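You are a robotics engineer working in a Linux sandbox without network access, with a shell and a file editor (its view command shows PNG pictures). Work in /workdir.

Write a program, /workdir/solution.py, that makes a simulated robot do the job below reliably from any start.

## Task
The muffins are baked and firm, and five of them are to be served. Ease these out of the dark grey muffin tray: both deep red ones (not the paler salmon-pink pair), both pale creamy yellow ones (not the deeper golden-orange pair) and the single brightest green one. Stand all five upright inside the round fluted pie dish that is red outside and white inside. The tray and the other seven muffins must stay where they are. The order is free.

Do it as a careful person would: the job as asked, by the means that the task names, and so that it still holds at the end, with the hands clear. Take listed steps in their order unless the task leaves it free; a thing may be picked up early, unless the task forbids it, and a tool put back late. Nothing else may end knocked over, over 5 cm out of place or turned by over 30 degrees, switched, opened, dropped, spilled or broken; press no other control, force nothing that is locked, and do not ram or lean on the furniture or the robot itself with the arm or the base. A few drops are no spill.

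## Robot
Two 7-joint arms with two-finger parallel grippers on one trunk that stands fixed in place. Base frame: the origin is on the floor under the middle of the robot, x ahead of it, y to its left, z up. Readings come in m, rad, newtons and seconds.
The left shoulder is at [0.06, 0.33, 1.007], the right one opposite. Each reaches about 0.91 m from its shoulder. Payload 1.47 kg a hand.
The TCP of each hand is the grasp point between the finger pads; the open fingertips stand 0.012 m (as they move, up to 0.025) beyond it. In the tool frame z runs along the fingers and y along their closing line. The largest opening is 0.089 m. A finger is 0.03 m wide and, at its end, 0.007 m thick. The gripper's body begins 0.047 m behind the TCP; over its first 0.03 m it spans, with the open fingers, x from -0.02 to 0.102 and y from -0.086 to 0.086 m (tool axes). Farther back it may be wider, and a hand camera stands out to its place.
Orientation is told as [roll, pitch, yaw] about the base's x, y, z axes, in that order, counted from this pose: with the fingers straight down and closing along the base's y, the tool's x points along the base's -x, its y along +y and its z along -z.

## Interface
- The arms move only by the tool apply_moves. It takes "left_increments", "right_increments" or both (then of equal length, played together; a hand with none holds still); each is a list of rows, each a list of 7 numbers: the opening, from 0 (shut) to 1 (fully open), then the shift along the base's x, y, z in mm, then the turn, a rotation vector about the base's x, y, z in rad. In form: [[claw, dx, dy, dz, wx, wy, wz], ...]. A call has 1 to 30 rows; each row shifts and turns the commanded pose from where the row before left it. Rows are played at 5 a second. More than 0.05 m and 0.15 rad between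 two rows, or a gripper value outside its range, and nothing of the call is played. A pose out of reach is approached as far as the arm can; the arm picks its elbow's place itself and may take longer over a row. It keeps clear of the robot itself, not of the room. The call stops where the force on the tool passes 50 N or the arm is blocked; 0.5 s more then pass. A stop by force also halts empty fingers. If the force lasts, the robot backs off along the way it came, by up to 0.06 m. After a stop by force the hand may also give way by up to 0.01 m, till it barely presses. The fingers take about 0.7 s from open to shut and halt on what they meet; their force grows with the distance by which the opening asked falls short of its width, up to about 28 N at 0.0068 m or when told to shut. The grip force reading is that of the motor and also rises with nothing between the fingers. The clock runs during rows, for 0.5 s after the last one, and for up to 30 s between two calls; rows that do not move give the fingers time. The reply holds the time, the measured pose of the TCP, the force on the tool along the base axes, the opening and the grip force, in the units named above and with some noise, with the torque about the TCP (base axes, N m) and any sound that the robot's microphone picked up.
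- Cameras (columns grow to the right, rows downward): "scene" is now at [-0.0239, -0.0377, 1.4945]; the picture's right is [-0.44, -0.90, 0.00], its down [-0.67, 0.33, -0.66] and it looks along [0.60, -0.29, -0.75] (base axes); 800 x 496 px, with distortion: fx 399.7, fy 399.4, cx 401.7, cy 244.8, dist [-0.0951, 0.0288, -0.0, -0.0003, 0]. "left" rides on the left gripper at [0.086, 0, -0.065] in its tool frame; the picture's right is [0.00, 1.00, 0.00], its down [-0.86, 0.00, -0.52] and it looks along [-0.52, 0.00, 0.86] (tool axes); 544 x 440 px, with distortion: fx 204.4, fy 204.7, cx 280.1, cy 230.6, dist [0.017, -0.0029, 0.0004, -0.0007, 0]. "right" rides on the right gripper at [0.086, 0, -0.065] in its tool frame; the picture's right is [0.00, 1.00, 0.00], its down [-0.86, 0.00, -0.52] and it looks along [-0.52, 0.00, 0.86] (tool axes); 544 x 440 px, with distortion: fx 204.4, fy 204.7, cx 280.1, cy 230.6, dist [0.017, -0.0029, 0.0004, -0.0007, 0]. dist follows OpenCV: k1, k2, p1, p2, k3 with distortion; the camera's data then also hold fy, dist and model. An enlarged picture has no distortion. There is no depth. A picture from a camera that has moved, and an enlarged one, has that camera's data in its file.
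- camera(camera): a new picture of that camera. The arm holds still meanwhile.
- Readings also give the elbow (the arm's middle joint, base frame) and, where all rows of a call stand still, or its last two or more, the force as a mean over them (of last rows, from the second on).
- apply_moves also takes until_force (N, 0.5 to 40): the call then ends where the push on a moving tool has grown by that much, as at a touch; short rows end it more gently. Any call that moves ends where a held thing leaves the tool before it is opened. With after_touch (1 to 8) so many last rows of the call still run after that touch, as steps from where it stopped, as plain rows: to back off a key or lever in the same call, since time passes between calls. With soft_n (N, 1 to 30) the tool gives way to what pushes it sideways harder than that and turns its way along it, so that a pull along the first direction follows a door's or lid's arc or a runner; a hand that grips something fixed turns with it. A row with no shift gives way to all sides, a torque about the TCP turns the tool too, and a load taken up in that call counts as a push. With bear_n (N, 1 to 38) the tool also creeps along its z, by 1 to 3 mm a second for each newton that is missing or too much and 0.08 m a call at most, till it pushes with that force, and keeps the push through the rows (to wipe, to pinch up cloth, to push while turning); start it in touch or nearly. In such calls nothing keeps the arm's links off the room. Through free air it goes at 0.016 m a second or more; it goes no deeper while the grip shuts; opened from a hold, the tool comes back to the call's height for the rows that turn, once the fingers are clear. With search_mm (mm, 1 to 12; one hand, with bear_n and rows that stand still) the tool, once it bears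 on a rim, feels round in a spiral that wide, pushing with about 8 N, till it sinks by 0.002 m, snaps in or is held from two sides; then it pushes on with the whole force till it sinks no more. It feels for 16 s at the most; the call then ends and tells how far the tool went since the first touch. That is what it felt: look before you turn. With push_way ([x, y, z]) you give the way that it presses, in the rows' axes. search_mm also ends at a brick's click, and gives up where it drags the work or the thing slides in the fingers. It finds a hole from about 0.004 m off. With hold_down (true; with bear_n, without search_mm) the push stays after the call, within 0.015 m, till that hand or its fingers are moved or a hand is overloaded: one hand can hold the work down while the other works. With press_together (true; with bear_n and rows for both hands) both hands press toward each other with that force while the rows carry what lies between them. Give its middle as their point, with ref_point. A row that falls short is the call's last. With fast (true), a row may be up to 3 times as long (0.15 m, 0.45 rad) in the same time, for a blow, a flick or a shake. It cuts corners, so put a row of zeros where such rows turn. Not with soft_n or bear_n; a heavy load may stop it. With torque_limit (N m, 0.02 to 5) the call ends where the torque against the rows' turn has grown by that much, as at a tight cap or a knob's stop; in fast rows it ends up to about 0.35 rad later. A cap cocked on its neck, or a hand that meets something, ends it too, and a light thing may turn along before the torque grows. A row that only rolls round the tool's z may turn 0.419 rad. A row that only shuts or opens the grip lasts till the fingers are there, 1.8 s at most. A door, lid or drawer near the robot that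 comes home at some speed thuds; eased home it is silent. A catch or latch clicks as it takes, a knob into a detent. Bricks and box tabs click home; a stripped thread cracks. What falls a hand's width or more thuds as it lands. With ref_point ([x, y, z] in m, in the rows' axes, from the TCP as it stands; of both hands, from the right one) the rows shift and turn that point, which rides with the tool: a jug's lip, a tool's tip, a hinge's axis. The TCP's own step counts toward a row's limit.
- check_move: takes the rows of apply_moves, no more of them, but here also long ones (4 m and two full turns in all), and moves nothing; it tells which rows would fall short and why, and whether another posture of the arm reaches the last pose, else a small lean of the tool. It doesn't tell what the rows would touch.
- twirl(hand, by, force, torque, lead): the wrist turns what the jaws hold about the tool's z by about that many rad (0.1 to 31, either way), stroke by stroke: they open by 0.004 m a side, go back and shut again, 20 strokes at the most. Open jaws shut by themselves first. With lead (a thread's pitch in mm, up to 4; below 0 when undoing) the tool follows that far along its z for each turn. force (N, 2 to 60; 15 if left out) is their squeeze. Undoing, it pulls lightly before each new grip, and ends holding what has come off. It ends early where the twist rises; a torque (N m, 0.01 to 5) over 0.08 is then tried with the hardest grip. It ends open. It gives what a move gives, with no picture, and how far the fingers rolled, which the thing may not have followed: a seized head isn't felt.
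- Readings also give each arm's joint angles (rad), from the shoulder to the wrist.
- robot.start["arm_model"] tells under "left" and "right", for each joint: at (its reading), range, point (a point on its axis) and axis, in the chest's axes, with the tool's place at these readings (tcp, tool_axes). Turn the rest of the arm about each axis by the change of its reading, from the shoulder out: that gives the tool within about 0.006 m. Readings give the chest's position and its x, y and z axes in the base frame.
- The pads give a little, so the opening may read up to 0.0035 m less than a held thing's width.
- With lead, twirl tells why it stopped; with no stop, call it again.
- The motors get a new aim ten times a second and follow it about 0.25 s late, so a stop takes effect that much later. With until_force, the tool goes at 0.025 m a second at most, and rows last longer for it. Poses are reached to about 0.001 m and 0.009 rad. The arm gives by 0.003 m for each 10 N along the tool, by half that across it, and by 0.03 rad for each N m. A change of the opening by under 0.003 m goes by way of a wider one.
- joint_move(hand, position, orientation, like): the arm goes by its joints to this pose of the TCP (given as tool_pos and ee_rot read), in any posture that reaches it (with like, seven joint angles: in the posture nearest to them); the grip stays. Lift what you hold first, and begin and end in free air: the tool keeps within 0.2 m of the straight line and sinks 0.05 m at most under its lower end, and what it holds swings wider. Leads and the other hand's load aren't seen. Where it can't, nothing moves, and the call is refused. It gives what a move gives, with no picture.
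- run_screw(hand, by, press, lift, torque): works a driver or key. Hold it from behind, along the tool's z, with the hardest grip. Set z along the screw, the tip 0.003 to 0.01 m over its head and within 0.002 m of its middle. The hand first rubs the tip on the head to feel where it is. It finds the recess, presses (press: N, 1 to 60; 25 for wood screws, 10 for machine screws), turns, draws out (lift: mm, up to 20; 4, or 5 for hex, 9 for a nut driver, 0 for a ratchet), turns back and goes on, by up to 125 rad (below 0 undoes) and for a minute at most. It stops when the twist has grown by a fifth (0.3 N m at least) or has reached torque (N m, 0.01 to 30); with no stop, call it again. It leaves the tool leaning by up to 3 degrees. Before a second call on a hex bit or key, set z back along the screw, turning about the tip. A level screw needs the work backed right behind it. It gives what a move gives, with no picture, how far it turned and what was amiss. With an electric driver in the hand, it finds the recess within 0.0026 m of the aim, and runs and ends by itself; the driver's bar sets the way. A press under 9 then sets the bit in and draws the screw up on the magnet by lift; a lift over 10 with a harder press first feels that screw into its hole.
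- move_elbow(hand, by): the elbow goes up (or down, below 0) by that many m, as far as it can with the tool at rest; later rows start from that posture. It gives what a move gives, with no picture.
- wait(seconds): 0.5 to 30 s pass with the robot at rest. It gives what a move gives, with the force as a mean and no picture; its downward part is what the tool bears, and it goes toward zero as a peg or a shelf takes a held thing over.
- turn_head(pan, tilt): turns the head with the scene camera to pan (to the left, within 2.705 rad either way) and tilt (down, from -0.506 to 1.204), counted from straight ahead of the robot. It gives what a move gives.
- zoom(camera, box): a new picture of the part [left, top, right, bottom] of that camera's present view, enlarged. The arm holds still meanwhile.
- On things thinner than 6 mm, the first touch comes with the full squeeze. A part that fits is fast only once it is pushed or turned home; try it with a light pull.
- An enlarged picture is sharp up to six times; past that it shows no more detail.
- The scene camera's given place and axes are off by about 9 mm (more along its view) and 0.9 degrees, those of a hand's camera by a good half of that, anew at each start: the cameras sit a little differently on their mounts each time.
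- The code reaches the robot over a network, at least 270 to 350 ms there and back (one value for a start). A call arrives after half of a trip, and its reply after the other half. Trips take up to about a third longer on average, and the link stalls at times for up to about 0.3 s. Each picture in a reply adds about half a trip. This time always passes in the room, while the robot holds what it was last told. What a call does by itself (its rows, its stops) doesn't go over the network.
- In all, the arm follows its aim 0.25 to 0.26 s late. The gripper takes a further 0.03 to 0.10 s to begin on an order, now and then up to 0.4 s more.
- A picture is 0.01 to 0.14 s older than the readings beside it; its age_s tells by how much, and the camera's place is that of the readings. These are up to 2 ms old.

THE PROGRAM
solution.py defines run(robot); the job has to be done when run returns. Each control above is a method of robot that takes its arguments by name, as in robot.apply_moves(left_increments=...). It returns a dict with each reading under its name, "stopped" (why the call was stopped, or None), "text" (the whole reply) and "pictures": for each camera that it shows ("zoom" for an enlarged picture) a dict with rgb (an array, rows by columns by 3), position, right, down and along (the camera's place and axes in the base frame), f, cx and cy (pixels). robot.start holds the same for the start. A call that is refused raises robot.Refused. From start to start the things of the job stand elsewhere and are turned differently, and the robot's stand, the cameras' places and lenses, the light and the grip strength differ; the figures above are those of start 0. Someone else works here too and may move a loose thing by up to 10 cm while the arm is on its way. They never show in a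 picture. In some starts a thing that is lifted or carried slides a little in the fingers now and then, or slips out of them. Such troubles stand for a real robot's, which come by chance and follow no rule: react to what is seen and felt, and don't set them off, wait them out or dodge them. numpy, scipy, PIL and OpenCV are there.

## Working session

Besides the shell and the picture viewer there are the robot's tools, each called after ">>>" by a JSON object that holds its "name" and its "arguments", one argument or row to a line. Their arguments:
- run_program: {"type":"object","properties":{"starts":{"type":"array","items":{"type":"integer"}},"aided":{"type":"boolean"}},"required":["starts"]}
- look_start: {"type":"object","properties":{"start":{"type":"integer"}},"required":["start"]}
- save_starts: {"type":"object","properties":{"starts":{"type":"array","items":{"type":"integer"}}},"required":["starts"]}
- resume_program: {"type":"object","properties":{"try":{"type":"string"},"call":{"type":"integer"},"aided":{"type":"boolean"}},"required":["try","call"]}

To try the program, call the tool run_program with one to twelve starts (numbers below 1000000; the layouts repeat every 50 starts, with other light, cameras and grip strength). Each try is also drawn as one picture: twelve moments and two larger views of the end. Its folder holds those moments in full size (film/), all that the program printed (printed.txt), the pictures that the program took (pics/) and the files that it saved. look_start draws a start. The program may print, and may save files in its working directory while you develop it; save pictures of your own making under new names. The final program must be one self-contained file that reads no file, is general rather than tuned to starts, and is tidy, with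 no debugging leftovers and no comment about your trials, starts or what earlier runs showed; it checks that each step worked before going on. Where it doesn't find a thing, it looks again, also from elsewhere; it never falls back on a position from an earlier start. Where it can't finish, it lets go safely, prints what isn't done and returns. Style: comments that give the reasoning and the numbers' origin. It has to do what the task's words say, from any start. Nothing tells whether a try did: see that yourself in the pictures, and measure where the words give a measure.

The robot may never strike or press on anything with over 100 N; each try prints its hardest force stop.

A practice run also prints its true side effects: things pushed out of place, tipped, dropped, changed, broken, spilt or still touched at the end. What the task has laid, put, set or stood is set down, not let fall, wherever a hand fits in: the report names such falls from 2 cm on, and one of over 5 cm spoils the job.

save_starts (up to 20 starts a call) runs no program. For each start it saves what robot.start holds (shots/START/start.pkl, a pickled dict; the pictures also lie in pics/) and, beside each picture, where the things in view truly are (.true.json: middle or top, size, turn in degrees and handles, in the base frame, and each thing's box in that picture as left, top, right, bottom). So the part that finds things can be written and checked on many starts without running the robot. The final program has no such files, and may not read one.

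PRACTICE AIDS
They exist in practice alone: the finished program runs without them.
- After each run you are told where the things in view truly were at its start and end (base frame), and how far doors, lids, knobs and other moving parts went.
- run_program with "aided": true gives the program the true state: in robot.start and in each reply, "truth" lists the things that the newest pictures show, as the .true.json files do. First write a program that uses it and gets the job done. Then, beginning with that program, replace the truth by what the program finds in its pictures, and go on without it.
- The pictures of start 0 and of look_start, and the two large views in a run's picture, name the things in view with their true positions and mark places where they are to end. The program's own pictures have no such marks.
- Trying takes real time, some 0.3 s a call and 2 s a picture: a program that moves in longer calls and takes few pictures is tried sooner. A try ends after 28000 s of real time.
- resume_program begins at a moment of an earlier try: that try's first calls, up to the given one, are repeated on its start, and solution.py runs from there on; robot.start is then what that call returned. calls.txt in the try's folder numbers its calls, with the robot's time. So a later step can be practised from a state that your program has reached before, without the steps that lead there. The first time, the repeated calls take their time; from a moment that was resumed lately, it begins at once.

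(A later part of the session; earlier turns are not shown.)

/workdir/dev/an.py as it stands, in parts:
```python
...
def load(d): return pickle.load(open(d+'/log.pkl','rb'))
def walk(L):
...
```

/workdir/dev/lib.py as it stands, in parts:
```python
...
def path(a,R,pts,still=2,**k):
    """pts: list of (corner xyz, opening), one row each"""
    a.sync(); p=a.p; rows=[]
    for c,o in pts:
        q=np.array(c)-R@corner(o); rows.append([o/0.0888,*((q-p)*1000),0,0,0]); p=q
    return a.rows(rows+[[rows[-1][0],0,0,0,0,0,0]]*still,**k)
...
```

```bash
cd /workdir && python dev/an.py runs/013_start2 72 110; python - <<'E'
import sys; sys.path.insert(0,'dev')
from an import *
L=load('runs/013_start2')
for t in L[0]['truth']: print(t)
for i in (73,75,76,77,78,79,80):
    d=L[i]
    print(i,d['call'],d.get('text','')[:900] if d['call']=='apply_moves' else '')
E
```

```text
72 apply_ set_in_dish t144 c [ 0.406 -0.559  1.042] o62 g0.0 Fz-0.3 ('yel', [-1, 1, -77], '') 0 
73 apply_ look_at t146 c [ 0.409 -0.594  1.114] o88 g0.1 Fz0.7 ('yel', [-4, 36, -149], '') 0 
74 camera look_at t146 c [ 0.409 -0.594  1.114] o88 g0.1 Fz0.7 ('yel', [-4, 36, -149], '') 0 
75 apply_ hover_over_c t150 c [ 0.437 -0.105  1.038] o64 g0.0 Fz-0.2 ('red', [1, 2, -50], '') 0 
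76 camera hover_over_c t150 c [ 0.437 -0.105  1.038] o64 g0.0 Fz-0.2 ('red', [1, 2, -50], '') 0 
77 apply_ ease_out t152 c [ 0.434 -0.104  1.004] o64 g0.0 Fz-0.1 ('red', [4, 1, -16], '') 0 
78 apply_ ease_out t156 c [ 0.438 -0.103  0.982] o44 g2.3 Fz5.0 ('red', [0, 1, -1], '') 3 
79 apply_ ease_out t158 c [ 0.438 -0.102  1.006] o43 g0.1 Fz0.1 ('red', [-1, 0, -18], '') 0 stopped in row 7 (right hand
80 apply_ ease_out t159 c [ 0.437 -0.102  1.005] o64 g0.1 Fz0.0 ('red', [0, 0, -17], '') 0 
81 camera standing_und t159 c [ 0.437 -0.102  1.005] o64 g0.1 Fz0.0 ('red', [0, 0, -17], '') 0 
82 apply_ ease_out t161 c [ 0.437 -0.103  1.04 ] o64 g0.0 Fz-0.5 ('red', [0, 1, -52], '') 0 
83 apply_ hover_over_c t162 c [ 0.437 -0.103  1.042] o64 g0.1 Fz0.6 ('red', [0, 1, -54], '') 0 
84 camera hover_over_c t162 c [ 0.437 -0.103  1.042] o64 g0.1 Fz0.6 ('red', [0, 1, -54], '') 0 
85 apply_ ease_out t164 c [ 0.439 -0.101  1.001] o64 g0.0 Fz-0.1 ('red', [-2, -1, -13], '') 0 
86 apply_ ease_out t167 c [ 0.437 -0.102  0.982] o44 g2.6 Fz3.9 ('red', [0, 0, 1], '') 2 
87 apply_ ease_out t169 c [ 0.436 -0.101  1.003] o44 g0.1 Fz0.7 ('red', [1, -1, -15], '') 0 stopped in row 6 (right hand
88 apply_ ease_out t170 c [ 0.436 -0.102  1.002] o64 g0.0 Fz0.9 ('red', [1, 0, -14], '') 0 
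89 camera standing_und t170 c [ 0.436 -0.102  1.002] o64 g0.0 Fz0.9 ('red', [1, 0, -14], '') 0 
90 apply_ ease_out t172 c [ 0.436 -0.101  1.039] o64 g0.1 Fz-0.3 ('red', [1, -1, -51], '') 0 
91 apply_ hover_over_c t173 c [ 0.437 -0.103  1.042] o64 g0.1 Fz0.1 ('red', [0, 1, -54], '') 0 
92 camera hover_over_c t173 c [ 0.437 -0.103  1.042] o64 g0.1 Fz0.1 ('red', [0, 1, -54], '') 0 
93 apply_ ease_out t175 c [ 0.436 -0.102  1.   ] o64 g0.1 Fz-0.4 ('red', [1, 0, -12], '') 0 
94 apply_ ease_out t178 c [ 0.436 -0.102  0.983] o44 g2.6 Fz4.1 ('red', [0, 1, 0], '') 2 
95 apply_ ease_out t180 c [ 0.435 -0.102  1.001] o44 g0.1 Fz0.1 ('red', [2, 1, -13], '') 0 stopped in row 6 (right hand
96 apply_ ease_out t182 c [ 0.436 -0.102  1.001] o65 g0.0 Fz0.6 ('red', [1, 1, -13], '') 0 
97 camera standing_und t182 c [ 0.436 -0.102  1.001] o65 g0.0 Fz0.6 ('red', [1, 1, -13], '') 0 
98 apply_ ease_out t184 c [ 0.435 -0.104  1.04 ] o65 g0.0 Fz1.4 ('red', [2, 3, -52], '') 0 
99 apply_ hover_over_c t185 c [ 0.436 -0.102  1.04 ] o65 g0.0 Fz-0.5 ('red', [1, 1, -52], '') 0 
100 camera hover_over_c t185 c [ 0.436 -0.102  1.04 ] o65 g0.0 Fz-0.5 ('red', [1, 1, -52], '') 0 
101 apply_ ease_out t187 c [ 0.435 -0.101  1.002] o65 g0.2 Fz-1.0 ('red', [2, 0, -14], '') 0 
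102 apply_ ease_out t190 c [ 0.438 -0.099  0.982] o44 g2.3 Fz3.6 ('red', [-1, -2, 1], '') 2 
103 apply_ ease_out t192 c [ 0.436 -0.1    1.   ] o44 g0.1 Fz-0.1 ('red', [0, -1, -12], '') 0 stopped in row 6 (right hand
104 apply_ ease_out t193 c [ 0.435 -0.101  1.   ] o64 g0.1 Fz-0.6 ('red', [1, 0, -12], '') 0 
105 camera standing_und t193 c [ 0.435 -0.101  1.   ] o64 g0.1 Fz-0.6 ('red', [1, 0, -12], '') 0 
106 apply_ ease_out t195 c [ 0.435 -0.101  1.039] o64 g0.1 Fz0.0 ('red', [1, 0, -51], '') 0 
107 apply_ hover_over_c t196 c [ 0.436 -0.1    1.041] o64 g0.1 Fz-0.7 ('red', [0, -1, -53], '') 0 
108 camera hover_over_c t196 c [ 0.436 -0.1    1.041] o64 g0.1 Fz-0.7 ('red', [0, -1, -53], '') 0 
109 apply_ ease_out t198 c [ 0.437 -0.101  1.002] o64 g0.1 Fz0.5 ('red', [-1, 0, -14], '') 0 
110 apply_ ease_out t202 c [ 0.435 -0.101  0.984] o45 g1.1 Fz3.8 ('red', [0, 1, -2], '') 2 
{'name': 'bright green muffin', 'centre': [0.519, -0.272, 0.989], 'corners': [[0.547, -0.279, 0.996], [0.525, -0.243, 0.996], [0.491, -0.265, 0.996], [0.512, -0.3, 0.996]], 'top_z': 1.007}
{'name': 'pie dish', 'top': [0.463, -0.586, 0.947], 'size': [0.158, 0.158], 'yaw': -178.0}
{'name': 'yellow muffin', 'centre': [0.519, -0.188, 0.989], 'corners': [[0.548, -0.193, 0.996], [0.524, -0.159, 0.996], [0.491, -0.181, 0.996], [0.514, -0.217, 0.996]], 'top_z': 1.008}
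{'name': 'yellow muffin', 'centre': [0.519, -0.105, 0.989], 'corners': [[0.548, -0.101, 0.996], [0.514, -0.077, 0.997], [0.491, -0.11, 0.996], [0.524, -0.133, 0.996]], 'top_z': 1.009}
{'name': 'red muffin', 'centre': [0.436, -0.188, 0.989], 'corners': [[0.467, -0.183, 0.995], [0.434, -0.159, 0.995], [0.407, -0.191, 0.996], [0.439, -0.217, 0.995]], 'top_z': 1.006}
{'name': 'red muffin', 'centre': [0.436, -0.104, 0.988], 'corners': [[0.466, -0.099, 0.994], [0.432, -0.075, 0.995], [0.406, -0.107, 0.995], [0.438, -0.133, 0.995]], 'top_z': 1.005}
{'name': 'pink muffin', 'centre': [0.436, -0.272, 0.989], 'corners': [[0.466, -0.279, 0.995], [0.442, -0.242, 0.996], [0.406, -0.267, 0.996], [0.429, -0.301, 0.995]], 'top_z': 1.007}
{'name': 'muffin tin', 'centre': [0.519, -0.23, 0.982], 'size': [0.34, 0.267, 0.029], 'yaw': -90.0, 'tilt': 0, 'foot_top_z': [0.968, 0.997]}
{'name': 'olive green muffin', 'centre': [0.603, -0.104, 0.989], 'corners': [[0.634, -0.112, 0.995], [0.608, -0.075, 0.995], [0.573, -0.097, 0.995], [0.596, -0.133, 0.995]], 'top_z': 1.007}
{'name': 'oven glove', 'centre': [0.519, -0.228, 0.954], 'size': [0.292, 0.18, 0.028], 'yaw': 0.0, 'tilt': 0, 'foot_top_z': [0.94, 0.968]}
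{'name': 'olive green muffin', 'centre': [0.603, -0.188, 0.989], 'corners': [[0.633, -0.182, 0.995], [0.599, -0.158, 0.995], [0.574, -0.193, 0.995], [0.608, -0.216, 0.995]], 'top_z': 1.007}
{'name': 'pink muffin', 'centre': [0.435, -0.354, 0.987], 'corners': [[0.464, -0.359, 0.994], [0.443, -0.325, 0.994], [0.407, -0.35, 0.994], [0.43, -0.383, 0.994]], 'top_z': 1.005}
{'name': 'cooker front right knob', 'centre': [0.477, 0.025, 0.825], 'handles': [[0.477, 0.025, 0.825]], 'moves': 'turns', 'axis': [1.0, 0.0, 0.0], 'pivot': [0.491, 0.025, 0.825], 'now': 0.0, 'shut_open': [0.0, 160.0]}
{'name': 'cooker oven dial', 'centre': [0.477, 0.25, 0.825], 'handles': [[0.477, 0.25, 0.825]], 'moves': 'turns', 'axis': [1.0, 0.0, 0.0], 'pivot': [0.491, 0.25, 0.825], 'now': 0.0, 'shut_open': [0.0, 260.0]}
{'name': 'cooker back right knob', 'centre': [0.477, 0.115, 0.825], 'handles': [[0.477, 0.115, 0.825]], 'moves': 'turns', 'axis': [1.0, 0.0, 0.0], 'pivot': [0.491, 0.115, 0.825], 'now': 0.0, 'shut_open': [0.0, 160.0]}
{'name': 'orange muffin', 'centre': [0.603, -0.272, 0.989], 'corners': [[0.631, -0.279, 0.996], [0.61, -0.243, 0.996], [0.575, -0.265, 0.996], [0.596, -0.3, 0.996]], 'top_z': 1.008}
73 apply_moves clock: 145.5
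left_tool_pos: [0.3438, 0.1875, 1.1964]
left_ee_rot: [0.0, 0.0, 0.0]
left_wrist_force: [0.6, -0.3, 0.1]
left_ft_torque: [-0.01, 0.0, 0.02]
left_opening: 0.0886
left_gripper_force: 0.0
left_joint angles: [0.948, -0.471, -0.312, 1.791, -0.145, 1.801, -2.506]
left_elbow: [0.0221, 0.4126, 1.2916]
right_tool_pos: [0.4144, -0.5928, 1.133]
right_ee_rot: [-0.002, 0.609, -2.97]
right_wrist_force: [-0.4, 0.0, 0.7]
right_ft_torque: [0.03, -0.01, 0.03]
right_opening: 0.0885
right_gripper_force: 0.1
right_joint angles: [-0.138, -0.501, -0.572, 2.15, 0.227, 1.028, -0.956]
right_elbow: [-0.0449, -0.3444, 1.2845]
right joints allow a turn about the tool's z of: [4.363, -2.967]
chest position: [0.0, 0.0001, 1.007]
chest axes: [[1.0, 0.0, -0.0001], [0.0, 1.0, 0.0], [0.0001, 0.0, 1.0]]
head pan, tilt: [-0.599, 0.698]
75 apply_moves clock: 149.8
left_tool_pos: [0.3437, 0.1874, 1.1965]
left_ee_rot: [0.0, 0.0, 0.0]
left_wrist_force: [0.4, -0.2, -0.2]
left_ft_torque: [0.0, -0.02, 0.05]
left_opening: 0.0886
left_gripper_force: 0.0
left_joint angles: [0.948, -0.471, -0.312, 1.791, -0.145, 1.801, -2.506]
left_elbow: [0.0221, 0.4126, 1.2916]
right_tool_pos: [0.4364, -0.1081, 1.0627]
right_ee_rot: [0.011, 0.784, -1.721]
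right_wrist_force: [0.1, 0.6, -0.2]
right_ft_torque: [0.01, 0.0, -0.03]
right_opening: 0.0643
right_gripper_force: 0.0
right_joint angles: [0.632, -0.433, -0.339, 2.381, 0.716, 0.915, -1.496]
right_elbow: [0.0048, -0.391, 1.2919]
right joints allow a turn about the tool's z of: [4.712, -2.793]
chest position: [-0.0001, -0.0, 1.007]
chest axes: [[1.0, 0.0, -0.0001], [0.0, 1.0, 0.0001], [0.0001, -0.0001, 1.0]]
head pan, tilt: [-0.599, 0.698]
76 camera 
77 apply_moves clock: 152.0
left_tool_pos: [0.3436, 0.1875, 1.1965]
left_ee_rot: [0.0, 0.0, 0.0]
left_wrist_force: [0.1, 0.9, 0.2]
left_ft_torque: [-0.01, -0.02, -0.01]
left_opening: 0.0886
left_gripper_force: 0.0
left_joint angles: [0.948, -0.471, -0.312, 1.791, -0.143, 1.801, -2.506]
left_elbow: [0.0268, 0.4096, 1.2929]
right_tool_pos: [0.4334, -0.1073, 1.029]
right_ee_rot: [-0.005, 0.791, -1.733]
right_wrist_force: [-0.1, -1.5, -0.1]
right_ft_torque: [-0.03, 0.0, 0.0]
right_opening: 0.0643
right_gripper_force: 0.0
right_joint angles: [0.649, -0.408, -0.354, 2.447, 0.775, 0.855, -1.574]
right_elbow: [0.0121, -0.388, 1.2966]
right joints allow a turn about the tool's z of: [4.712, -2.793]
chest position: [-0.0001, 0.0001, 1.007]
chest axes: [[1.0, 0.0, 0.0], [0.0, 1.0, 0.0], [0.0, 0.0, 1.0]]
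head pan, tilt: [-0.599, 0.698]
78 apply_moves clock: 155.5
left_tool_pos: [0.3436, 0.1875, 1.1965]
left_ee_rot: [0.0, 0.0, 0.0]
left_wrist_force: [0.0, 0.7, 0.7]
left_mean force: [0.06, -0.19, -0.34]
left_ft_torque: [-0.01, -0.02, -0.03]
left_opening: 0.0886
left_gripper_force: 0.1
left_joint angles: [0.948, -0.471, -0.312, 1.791, -0.143, 1.801, -2.506]
left_elbow: [0.0268, 0.4096, 1.2929]
right_tool_pos: [0.4372, -0.1088, 1.0094]
right_ee_rot: [0.0, 0.785, -1.723]
right_wrist_force: [0.5, -0.6, 5.0]
right_mean force: [0.28, -0.08, 4.61]
right_ft_torque: [0.06, 0.0, 0.02]
right_opening: 0.0445
right_gripper_force: 2.3
right_joint angles: [0.661, -0.372, -0.374, 2.464, 0.812, 0.827, -1.639]
right_elbow: [0.0251, -0.383, 1.2954]
right joints allow a turn about the tool's z of: [4.712, -2.793]
chest position: [-0.0002, 0.0001, 1.007]
chest axes: [[1.0, 0.0, 0.0001], [0.0, 1.0, 0.0], [-0.0001, 0.0, 1.0]]
head pan, tilt: [-0.599, 0.698]
79 apply_moves clock: 157.6
left_tool_pos: [0.3435, 0.1875, 1.1965]
left_ee_rot: [0.0, 0.0, 0.0]
left_wrist_force: [-0.6, 0.3, -0.1]
left_ft_torque: [0.04, -0.04, -0.01]
left_opening: 0.0886
left_gripper_force: 0.0
left_joint angles: [0.948, -0.471, -0.312, 1.791, -0.143, 1.801, -2.506]
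left_elbow: [0.0268, 0.4096, 1.2929]
right_tool_pos: [0.4372, -0.1084, 1.0338]
right_ee_rot: [-0.003, 0.786, -1.726]
right_wrist_force: [0.7, 0.3, 0.1]
right_ft_torque: [-0.07, 0.01, 0.0]
right_opening: 0.0434
right_gripper_force: 0.1
right_joint angles: [0.642, -0.398, -0.354, 2.423, 0.764, 0.873, -1.569]
right_elbow: [0.0135, -0.3829, 1.297]
right joints allow a turn about the tool's z of: [4.712, -2.793]
chest position: [-0.0003, 0.0001, 1.007]
chest axes: [[1.0, 0.0, 0.0002], [0.0, 1.0, 0.0], [-0.0002, 0.0, 1.0]]
head pan, tilt: [-0.599, 0.698]
stopped in row 7 (right hand): the held thing left the tool; the command
80 apply_moves clock: 159.2
left_tool_pos: [0.3437, 0.1875, 1.1965]
left_ee_rot: [0.0, 0.0, 0.0]
left_wrist_force: [0.2, -0.5, 1.1]
left_ft_torque: [-0.02, -0.02, 0.01]
left_opening: 0.0886
left_gripper_force: 0.0
left_joint angles: [0.948, -0.471, -0.312, 1.791, -0.143, 1.801, -2.506]
left_elbow: [0.0268, 0.4096, 1.2929]
right_tool_pos: [0.4368, -0.1057, 1.03]
right_ee_rot: [-0.005, 0.782, -1.727]
right_wrist_force: [0.1, 0.5, 0.0]
right_ft_torque: [0.01, 0.0, 0.0]
right_opening: 0.0643
right_gripper_force: 0.1
right_joint angles: [0.648, -0.391, -0.353, 2.428, 0.771, 0.864, -1.573]
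right_elbow: [0.0171, -0.3837, 1.2973]
right joints allow a turn about the tool's z of: [4.712, -2.793]
chest position: [-0.0001, 0.0001, 1.007]
chest axes: [[1.0, 0.0, 0.0], [0.0, 1.0, 0.0], [0.0, 0.0, 1.0]]
head pan, tilt: [-0.599, 0.698]
```

```bash
cd /workdir && ls runs/013_start2 runs/013_start2/pics | head -40; sed -n 1,200p runs/013_start2/calls.txt | cut -c1-200 | sed -n 70,85p
```

```text
runs/013_start2:
calls.txt
film
film.png
log.pkl
out.txt
pics
printed.txt
solution.py

runs/013_start2/pics:
000_left.json
000_left.png
000_right.json
000_right.png
000_scene.json
000_scene.png
002_right.json
002_right.png
005_right.json
005_right.png
007_right.json
007_right.png
009_right.json
009_right.png
012_right.json
012_right.png
015_scene.json
015_scene.png
017_right.json
017_right.png
020_right.json
020_right.png
026_right.json
026_right.png
031_right.json
031_right.png
036_right.json
036_right.png
039_right.json
70 136.8 s camera
71 141.6 s apply_moves
72 144.1 s apply_moves
73 145.5 s apply_moves
74 145.9 s camera
75 149.8 s apply_moves
76 150.1 s camera
77 152.0 s apply_moves
78 155.5 s apply_moves
79 157.6 s apply_moves
80 159.2 s apply_moves
81 159.5 s camera
82 160.8 s apply_moves
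83 161.8 s apply_moves
84 162.1 s camera
85 164.1 s apply_moves
```

```bash
cd /workdir && python - <<'E'
import sys,json,glob; sys.path.insert(0,'dev')
import numpy as np
for s in range(40):
    T={}
    for f in glob.glob(f'shots/{s}/pics/*.true.json')+glob.glob(f'shots/{s}/*.true.json'):
        j=json.load(open(f))
        things=j if isinstance(j,list) else j.get('things',j)
        for t in things:
            T.setdefault(t['name'],[]); 
            p=t.get('centre',t.get('top'))
            if not any(np.allclose(p,q.get('centre',q.get('top')),atol=0.002) for q in T[t['name']]): T[t['name']].append(t)
    g=lambda n:[np.round(t.get('centre',t.get('top'))[:2],3).tolist() for t in T.get(n,[])]
    tin=T.get('muffin tin',[{}])[0]; gl=T.get('oven glove',[{}])[0]
    print(s,'tin',g('muffin tin'),tin.get('yaw'),'glove',g('oven glove'),gl.get('yaw'),'dish',g('pie dish'),'red',g('red muffin'),'gr',g('bright green muffin'))
E
```

```text
0 tin [[0.519, -0.33]] -90.0 glove [[0.519, -0.329]] 0.0 dish [[0.477, -0.697]] red [[0.436, -0.288], [0.436, -0.204]] gr [[0.519, -0.372]]
1 tin [[0.519, -0.28]] -90.0 glove [[0.519, -0.279]] 0.0 dish [[0.466, -0.626]] red [[0.436, -0.238], [0.436, -0.154]] gr [[0.519, -0.322]]
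2 tin [[0.519, -0.23]] -90.0 glove [[0.519, -0.228]] 0.0 dish [[0.463, -0.586]] red [[0.436, -0.188], [0.436, -0.104]] gr [[0.519, -0.272]]
3 tin [[0.519, -0.28]] -90.0 glove [[0.519, -0.278]] 0.0 dish [[0.472, -0.815]] red [[0.436, -0.238], [0.436, -0.154]] gr [[0.519, -0.322]]
4 tin [[0.519, -0.33]] -90.0 glove [[0.519, -0.329]] 0.0 dish [[0.496, -0.727]] red [[0.436, -0.288], [0.436, -0.204]] gr [[0.519, -0.372]]
5 tin [[0.569, -0.28]] -90.0 glove [[0.569, -0.279]] 0.0 dish [[0.533, -0.668]] red [[0.486, -0.238], [0.486, -0.154]] gr [[0.569, -0.322]]
6 tin [[0.569, -0.28]] -90.0 glove [[0.569, -0.278]] 0.0 dish [[0.521, -0.633]] red [[0.486, -0.238], [0.486, -0.154]] gr [[0.569, -0.322]]
7 tin [[0.519, -0.33]] -90.0 glove [[0.519, -0.329]] 0.0 dish [[0.472, -0.892]] red [[0.436, -0.288], [0.436, -0.204]] gr [[0.519, -0.372]]
8 tin [[0.519, -0.28]] -90.0 glove [[0.519, -0.279]] 0.0 dish [[0.488, -0.712]] red [[0.436, -0.238], [0.436, -0.154]] gr [[0.519, -0.322]]
9 tin [[0.519, -0.28]] -90.0 glove [[0.519, -0.278]] 0.0 dish [[0.488, -0.764]] red [[0.436, -0.238], [0.436, -0.154]] gr [[0.519, -0.322]]
10 tin [[0.519, -0.28]] -90.0 glove [[0.519, -0.278]] 0.0 dish [[0.48, -0.696]] red [[0.436, -0.238], [0.436, -0.154]] gr [[0.519, -0.322]]
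11 tin [[0.519, -0.33]] -90.0 glove [[0.519, -0.328]] 0.0 dish [[0.467, -0.772]] red [[0.436, -0.288], [0.436, -0.204]] gr [[0.519, -0.372]]
12 tin [[0.519, -0.08]] -90.0 glove [[0.519, -0.079]] 0.0 dish [[0.462, -0.432]] red [[0.436, -0.038], [0.436, 0.046]] gr [[0.519, -0.122]]
13 tin [[0.569, -0.23]] -90.0 glove [[0.569, -0.228]] 0.0 dish [[0.514, -0.581]] red [[0.486, -0.188], [0.486, -0.104]] gr [[0.569, -0.272]]
14 tin [[0.519, -0.28]] -90.0 glove [[0.519, -0.279]] 0.0 dish [[0.473, -0.682]] red [[0.436, -0.238], [0.436, -0.154]] gr [[0.519, -0.322]]
15 tin [[0.569, -0.28]] -90.0 glove [[0.569, -0.279]] 0.0 dish [[0.533, -0.817]] red [[0.486, -0.238], [0.486, -0.154]] gr [[0.569, -0.322]]
16 tin [[0.569, -0.28]] -90.0 glove [[0.569, -0.278]] 0.0 dish [[0.533, -0.713]] red [[0.486, -0.238], [0.486, -0.154]] gr [[0.569, -0.322]]
17 tin [[0.519, -0.23]] -90.0 glove [[0.519, -0.228]] 0.0 dish [[0.473, -0.66]] red [[0.436, -0.188], [0.436, -0.104]] gr [[0.519, -0.272]]
18 tin [[0.519, -0.23]] -90.0 glove [[0.519, -0.229]] 0.0 dish [[0.477, -0.789]] red [[0.436, -0.188], [0.436, -0.104]] gr [[0.519, -0.272]]
19 tin [[0.519, -0.28]] -90.0 glove [[0.519, -0.279]] 0.0 dish [[0.471, -0.694]] red [[0.436, -0.238], [0.436, -0.154]] gr [[0.519, -0.322]]
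20 tin [[0.519, -0.38]] -90.0 glove [[0.519, -0.379]] 0.0 dish [[0.48, -0.733]] red [[0.436, -0.338], [0.436, -0.254]] gr [[0.519, -0.422]]
21 tin [[0.519, -0.23]] -90.0 glove [[0.519, -0.229]] 0.0 dish [[0.485, -0.629]] red [[0.436, -0.188], [0.436, -0.104]] gr [[0.519, -0.272]]
22 tin [[0.519, -0.23]] -90.0 glove [[0.519, -0.229]] 0.0 dish [[0.491, -0.718]] red [[0.436, -0.188], [0.436, -0.104]] gr [[0.519, -0.272]]
23 tin [[0.519, -0.28]] -90.0 glove [[0.519, -0.278]] 0.0 dish [[0.484, -0.623]] red [[0.436, -0.238], [0.436, -0.154]] gr [[0.519, -0.322]]
24 tin [[0.519, -0.23]] -90.0 glove [[0.519, -0.228]] 0.0 dish [[0.489, -0.558]] red [[0.436, -0.188], [0.436, -0.104]] gr [[0.519, -0.272]]
25 tin [[0.519, -0.28]] -90.0 glove [[0.519, -0.279]] 0.0 dish [[0.467, -0.805]] red [[0.436, -0.238], [0.436, -0.154]] gr [[0.519, -0.322]]
26 tin [[0.569, -0.33]] -90.0 glove [[0.569, -0.329]] 0.0 dish [[0.511, -0.687]] red [[0.486, -0.288], [0.486, -0.204]] gr [[0.569, -0.372]]
27 tin [[0.619, -0.08]] -90.0 glove [[0.619, -0.079]] 0.0 dish [[0.575, -0.547]] red [[0.536, -0.038], [0.536, 0.046]] gr [[0.619, -0.122]]
28 tin [[0.519, -0.38]] -90.0 glove [[0.519, -0.379]] 0.0 dish [[0.478, -0.851]] red [[0.436, -0.338], [0.436, -0.254]] gr [[0.519, -0.422]]
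29 tin [[0.519, -0.23]] -90.0 glove [[0.519, -0.229]] 0.0 dish [[0.479, -0.601]] red [[0.436, -0.188], [0.436, -0.104]] gr [[0.519, -0.272]]
30 tin [[0.519, -0.28]] -90.0 glove [[0.519, -0.279]] 0.0 dish [[0.48, -0.698]] red [[0.436, -0.238], [0.436, -0.154]] gr [[0.519, -0.322]]
31 tin [[0.519, -0.33]] -90.0 glove [[0.519, -0.329]] 0.0 dish [[0.484, -0.719]] red [[0.436, -0.288], [0.436, -0.204]] gr [[0.519, -0.372]]
32 tin [[0.519, -0.28]] -90.0 glove [[0.519, -0.279]] 0.0 dish [[0.481, -0.673]] red [[0.436, -0.238], [0.436, -0.154]] gr [[0.519, -0.322]]
33 tin [[0.569, -0.28]] -90.0 glove [[0.569, -0.279]] 0.0 dish [[0.539, -0.702]] red [[0.486, -0.238], [0.486, -0.154]] gr [[0.569, -0.322]]
34 tin [[0.519, -0.28]] -90.0 glove [[0.519, -0.279]] 0.0 dish [[0.471, -0.654]] red [[0.436, -0.238], [0.436, -0.154]] gr [[0.519, -0.322]]
35 tin [[0.519, -0.28]] -90.0 glove [[0.519, -0.278]] 0.0 dish [[0.473, -0.661]] red [[0.436, -0.238], [0.436, -0.154]] gr [[0.519, -0.322]]
36 tin [[0.519, -0.08]] -90.0 glove [[0.519, -0.079]] 0.0 dish [[0.491, -0.509]] red [[0.436, -0.038], [0.436, 0.046]] gr [[0.519, -0.122]]
37 tin [[0.519, -0.33]] -90.0 glove [[0.519, -0.329]] 0.0 dish [[0.487, -0.833]] red [[0.436, -0.288], [0.436, -0.204]] gr [[0.519, -0.372]]
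38 tin [[0.519, -0.08]] -90.0 glove [[0.519, -0.078]] 0.0 dish [[0.466, -0.446]] red [[0.436, -0.038], [0.436, 0.046]] gr [[0.519, -0.122]]
39 tin [[0.519, -0.28]] -90.0 glove [[0.519, -0.279]] 0.0 dish [[0.476, -0.652]] red [[0.436, -0.238], [0.436, -0.154]] gr [[0.519, -0.322]]
```

```bash
cd /workdir && python - <<'E'
import sys,glob; sys.path.insert(0,'dev')
from an import *
for dr in sorted(glob.glob('runs/013_*')):
    L=load(dr); W=list(walk(L)); print(dr)
    n=0
    for k,(i,d,l,c,m,tin) in enumerate(W):
        if d['call']=='apply_moves' and d['args'].get('until_force')==15:
            n+=1
            if n not in (1,2,4,5,6): continue
            nx=W[k+1]
            mf=d.get('right_mean force',[0,0,0])
            print('  ',i,m['name'][:3],'head %.0f'%((np.degrees(l['right_ee_rot'][2])+180)),'off',np.round((np.array(m['centre'])-c)*1000,0),'cz%.4f'%c[2],'F',mf,'g',l['right_gripper_force'],'o',l['right_opening'],'tilt',tin['tilt'],'-> %.0f'%((nx[3][2]-nx[4]['centre'][2])*1000), 'j4 %.2f'%l['right_joint angles'][3])
E
```

```text
runs/013_start11
   18 bri head 42 off [-1. -1.  3.] cz0.9834 F [-0.39, -0.29, 6.23] g 3.2 o 0.041 tilt 2 -> 3 j4 2.49
   33 yel head 52 off [0. 1. 2.] cz0.9838 F [-0.1, 0.0, 6.68] g 3.6 o 0.0421 tilt 0 -> 4 j4 2.40
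   63 yel head 58 off [-1. -0.  2.] cz0.9837 F [0.1, -0.01, 5.76] g 3.3 o 0.0432 tilt 0 -> 2 j4 2.49
   78 red head 69 off [ 1.  1. -1.] cz0.9833 F [-0.12, -0.12, 4.55] g 2.5 o 0.0417 tilt 2 -> 5 j4 2.63
runs/013_start13
   18 bri head 38 off [-1. -1.  2.] cz0.9830 F [-0.15, -0.26, 6.84] g 3.5 o 0.0412 tilt 2 -> 3 j4 2.42
   33 yel head 42 off [-1.  0.  2.] cz0.9836 F [0.13, -0.1, 6.57] g 3.7 o 0.0431 tilt 0 -> 2 j4 2.38
   63 yel head 42 off [-1. -1.  2.] cz0.9845 F [0.01, 0.0, 5.66] g 2.5 o 0.0423 tilt 0 -> 3 j4 2.33
   78 red head 69 off [ 0.  1. -0.] cz0.9822 F [-0.52, 0.08, 4.3] g 2.9 o 0.0418 tilt 3 -> 4 j4 2.42
runs/013_start14
   18 bri head 48 off [1. 1. 1.] cz0.9828 F [-0.46, -0.35, 6.28] g 4.1 o 0.0418 tilt 3 -> 3 j4 2.48
   33 yel head 56 off [1. 2. 3.] cz0.9830 F [-0.96, 0.0, 6.99] g 3.1 o 0.0425 tilt 0 -> 3 j4 2.47
   63 yel head 59 off [1. 2. 2.] cz0.9845 F [-0.29, -0.36, 6.41] g 3.2 o 0.0425 tilt 0 -> 4 j4 2.45
   78 red head 75 off [1. 3. 0.] cz0.9827 F [-0.49, -0.36, 4.48] g 3.1 o 0.0423 tilt 2 -> 11 j4 2.58
runs/013_start15
   18 bri head 33 off [-0. -0.  2.] cz0.9839 F [-0.13, -0.37, 5.86] g 2.5 o 0.0444 tilt 2 -> 3 j4 2.47
   33 yel head 40 off [1. 2. 2.] cz0.9847 F [-0.13, -0.12, 5.78] g 3.1 o 0.0442 tilt 0 -> 4 j4 2.35
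   63 yel head 43 off [-1.  1.  3.] cz0.9834 F [-0.16, 0.28, 6.06] g 2.7 o 0.0443 tilt 0 -> 3 j4 2.32
   78 red head 70 off [-0.  1.  1.] cz0.9821 F [-0.25, -0.31, 4.38] g 2.9 o 0.0442 tilt 2 -> 3 j4 2.37
runs/013_start17
   18 bri head 53 off [-2. -2.  2.] cz0.9851 F [-0.13, 0.06, 5.56] g 3.2 o 0.0439 tilt 0 -> 4 j4 2.44
   33 yel head 58 off [-0.  0.  2.] cz0.9851 F [-0.18, 0.03, 5.59] g 3.2 o 0.0431 tilt 0 -> 3 j4 2.44
   63 yel head 58 off [-0.  0.  2.] cz0.9849 F [-0.23, 0.19, 5.5] g 2.7 o 0.0439 tilt 0 -> 4 j4 2.40
   78 red head 81 off [ 0.  2. -0.] cz0.9853 F [-0.08, -0.18, 4.47] g 3.1 o 0.0436 tilt 1 -> 15 j4 2.48
   86 red head 81 off [-1.  0.  1.] cz0.9824 F [-0.17, 0.09, 4.4] g 3.2 o 0.0435 tilt 2 -> 41 j4 2.48
runs/013_start18
   18 bri head 53 off [ 0. -0.  1.] cz0.9840 F [-0.21, 0.18, 5.33] g 3.0 o 0.0447 tilt 3 -> 3 j4 2.49
   33 yel head 58 off [-0.  0.  3.] cz0.9812 F [-0.65, 0.17, 7.14] g 2.8 o 0.0442 tilt 0 -> 1 j4 2.38
   63 yel head 58 off [-0. -0.  3.] cz0.9834 F [0.17, 0.02, 6.5] g 2.3 o 0.0448 tilt 0 -> 2 j4 2.35
   78 red head 81 off [-1.  1. -0.] cz0.9801 F [0.19, 0.26, 4.26] g 2.5 o 0.0446 tilt 4 -> 18 j4 2.42
   86 red head 82 off [-1.  1.  1.] cz0.9798 F [-0.23, -0.16, 4.27] g 2.6 o 0.0448 tilt 3 -> 18 j4 2.42
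runs/013_start19
   18 bri head 49 off [-0. -0.  3.] cz0.9830 F [-0.47, 0.47, 6.62] g 3.8 o 0.0424 tilt 1 -> 3 j4 2.48
   33 yel head 56 off [1. 2. 2.] cz0.9838 F [-0.09, -0.7, 6.27] g 3.8 o 0.0417 tilt 0 -> 3 j4 2.49
   63 yel head 58 off [0. 0. 2.] cz0.9847 F [0.1, -0.52, 5.72] g 3.1 o 0.0429 tilt 0 -> 3 j4 2.46
   78 red head 75 off [0. 1. 1.] cz0.9817 F [-0.05, -0.07, 4.47] g 2.7 o 0.0427 tilt 2 -> 3 j4 2.58
runs/013_start2
   18 bri head 54 off [ 1. -0.  2.] cz0.9842 F [-0.38, -0.23, 5.65] g 2.6 o 0.0444 tilt 2 -> 3 j4 2.44
   33 yel head 58 off [-0.  0.  2.] cz0.9838 F [0.16, -0.25, 6.27] g 2.6 o 0.0449 tilt 0 -> 3 j4 2.44
   63 yel head 59 off [-1. -1.  1.] cz0.9850 F [0.47, -0.23, 6.09] g 2.3 o 0.045 tilt 0 -> 4 j4 2.40
   78 red head 81 off [-0.  1. -1.] cz0.9821 F [0.28, -0.08, 4.61] g 2.3 o 0.0445 tilt 3 -> 18 j4 2.46
   86 red head 81 off [0. 0. 1.] cz0.9818 F [-0.13, 0.1, 4.4] g 2.6 o 0.0443 tilt 2 -> 15 j4 2.47
runs/013_start5
   18 bri head 33 off [-1. -2.  2.] cz0.9824 F [-0.27, 0.28, 7.08] g 3.0 o 0.0425 tilt 3 -> 2 j4 2.46
   33 yel head 41 off [-0. -0.  3.] cz0.9831 F [0.35, -0.2, 7.8] g 3.7 o 0.0421 tilt 0 -> 2 j4 2.33
   63 yel head 43 off [-1. -1.  3.] cz0.9825 F [-0.3, -0.25, 7.14] g 3.7 o 0.0423 tilt 0 -> 2 j4 2.30
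   78 red head 70 off [-0.  1.  1.] cz0.9807 F [-0.76, 0.33, 4.5] g 3.1 o 0.0421 tilt 3 -> 3 j4 2.39
runs/013_start6
   18 bri head 33 off [-1. -0.  2.] cz0.9838 F [-0.12, -0.28, 6.29] g 2.7 o 0.0434 tilt 2 -> 3 j4 2.47
   33 yel head 41 off [-0.  0.  2.] cz0.9837 F [-0.09, -0.23, 6.82] g 3.4 o 0.0433 tilt 0 -> 3 j4 2.45
   63 yel head 44 off [0. 0. 3.] cz0.9834 F [-0.03, -0.01, 6.04] g 2.8 o 0.0436 tilt 0 -> 2 j4 2.40
   78 red head 69 off [-0.  2.  1.] cz0.9827 F [0.03, -0.19, 4.38] g 3.0 o 0.0431 tilt 2 -> 3 j4 2.48
runs/013_start8
   18 bri head 49 off [-0. -1.  2.] cz0.9840 F [-0.1, 0.18, 5.71] g 3.3 o 0.043 tilt 1 -> 3 j4 2.46
   33 yel head 56 off [-1.  0.  2.] cz0.9845 F [-0.05, -0.34, 6.33] g 3.4 o 0.042 tilt 0 -> 4 j4 2.48
   63 yel head 59 off [-1. -1.  2.] cz0.9837 F [-0.01, -0.32, 6.68] g 3.9 o 0.0419 tilt 0 -> 2 j4 2.48
   78 red head 75 off [-1.  1.  0.] cz0.9816 F [-0.25, 0.28, 4.43] g 3.4 o 0.0429 tilt 3 -> 3 j4 2.58
runs/013_start9
   18 bri head 47 off [ 0. -2.  2.] cz0.9827 F [0.0, 0.06, 5.86] g 2.6 o 0.0451 tilt 3 -> 2 j4 2.48
   33 yel head 56 off [-0.  0.  3.] cz0.9830 F [0.04, -0.04, 6.83] g 3.0 o 0.0453 tilt 0 -> 2 j4 2.49
   63 yel head 58 off [-1.  0.  3.] cz0.9832 F [-0.7, 0.09, 6.87] g 3.0 o 0.0449 tilt 0 -> 2 j4 2.47
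   78 red head 75 off [-0.  1.  1.] cz0.9814 F [0.13, 0.37, 4.5] g 2.2 o 0.0448 tilt 3 -> 4 j4 2.60
```

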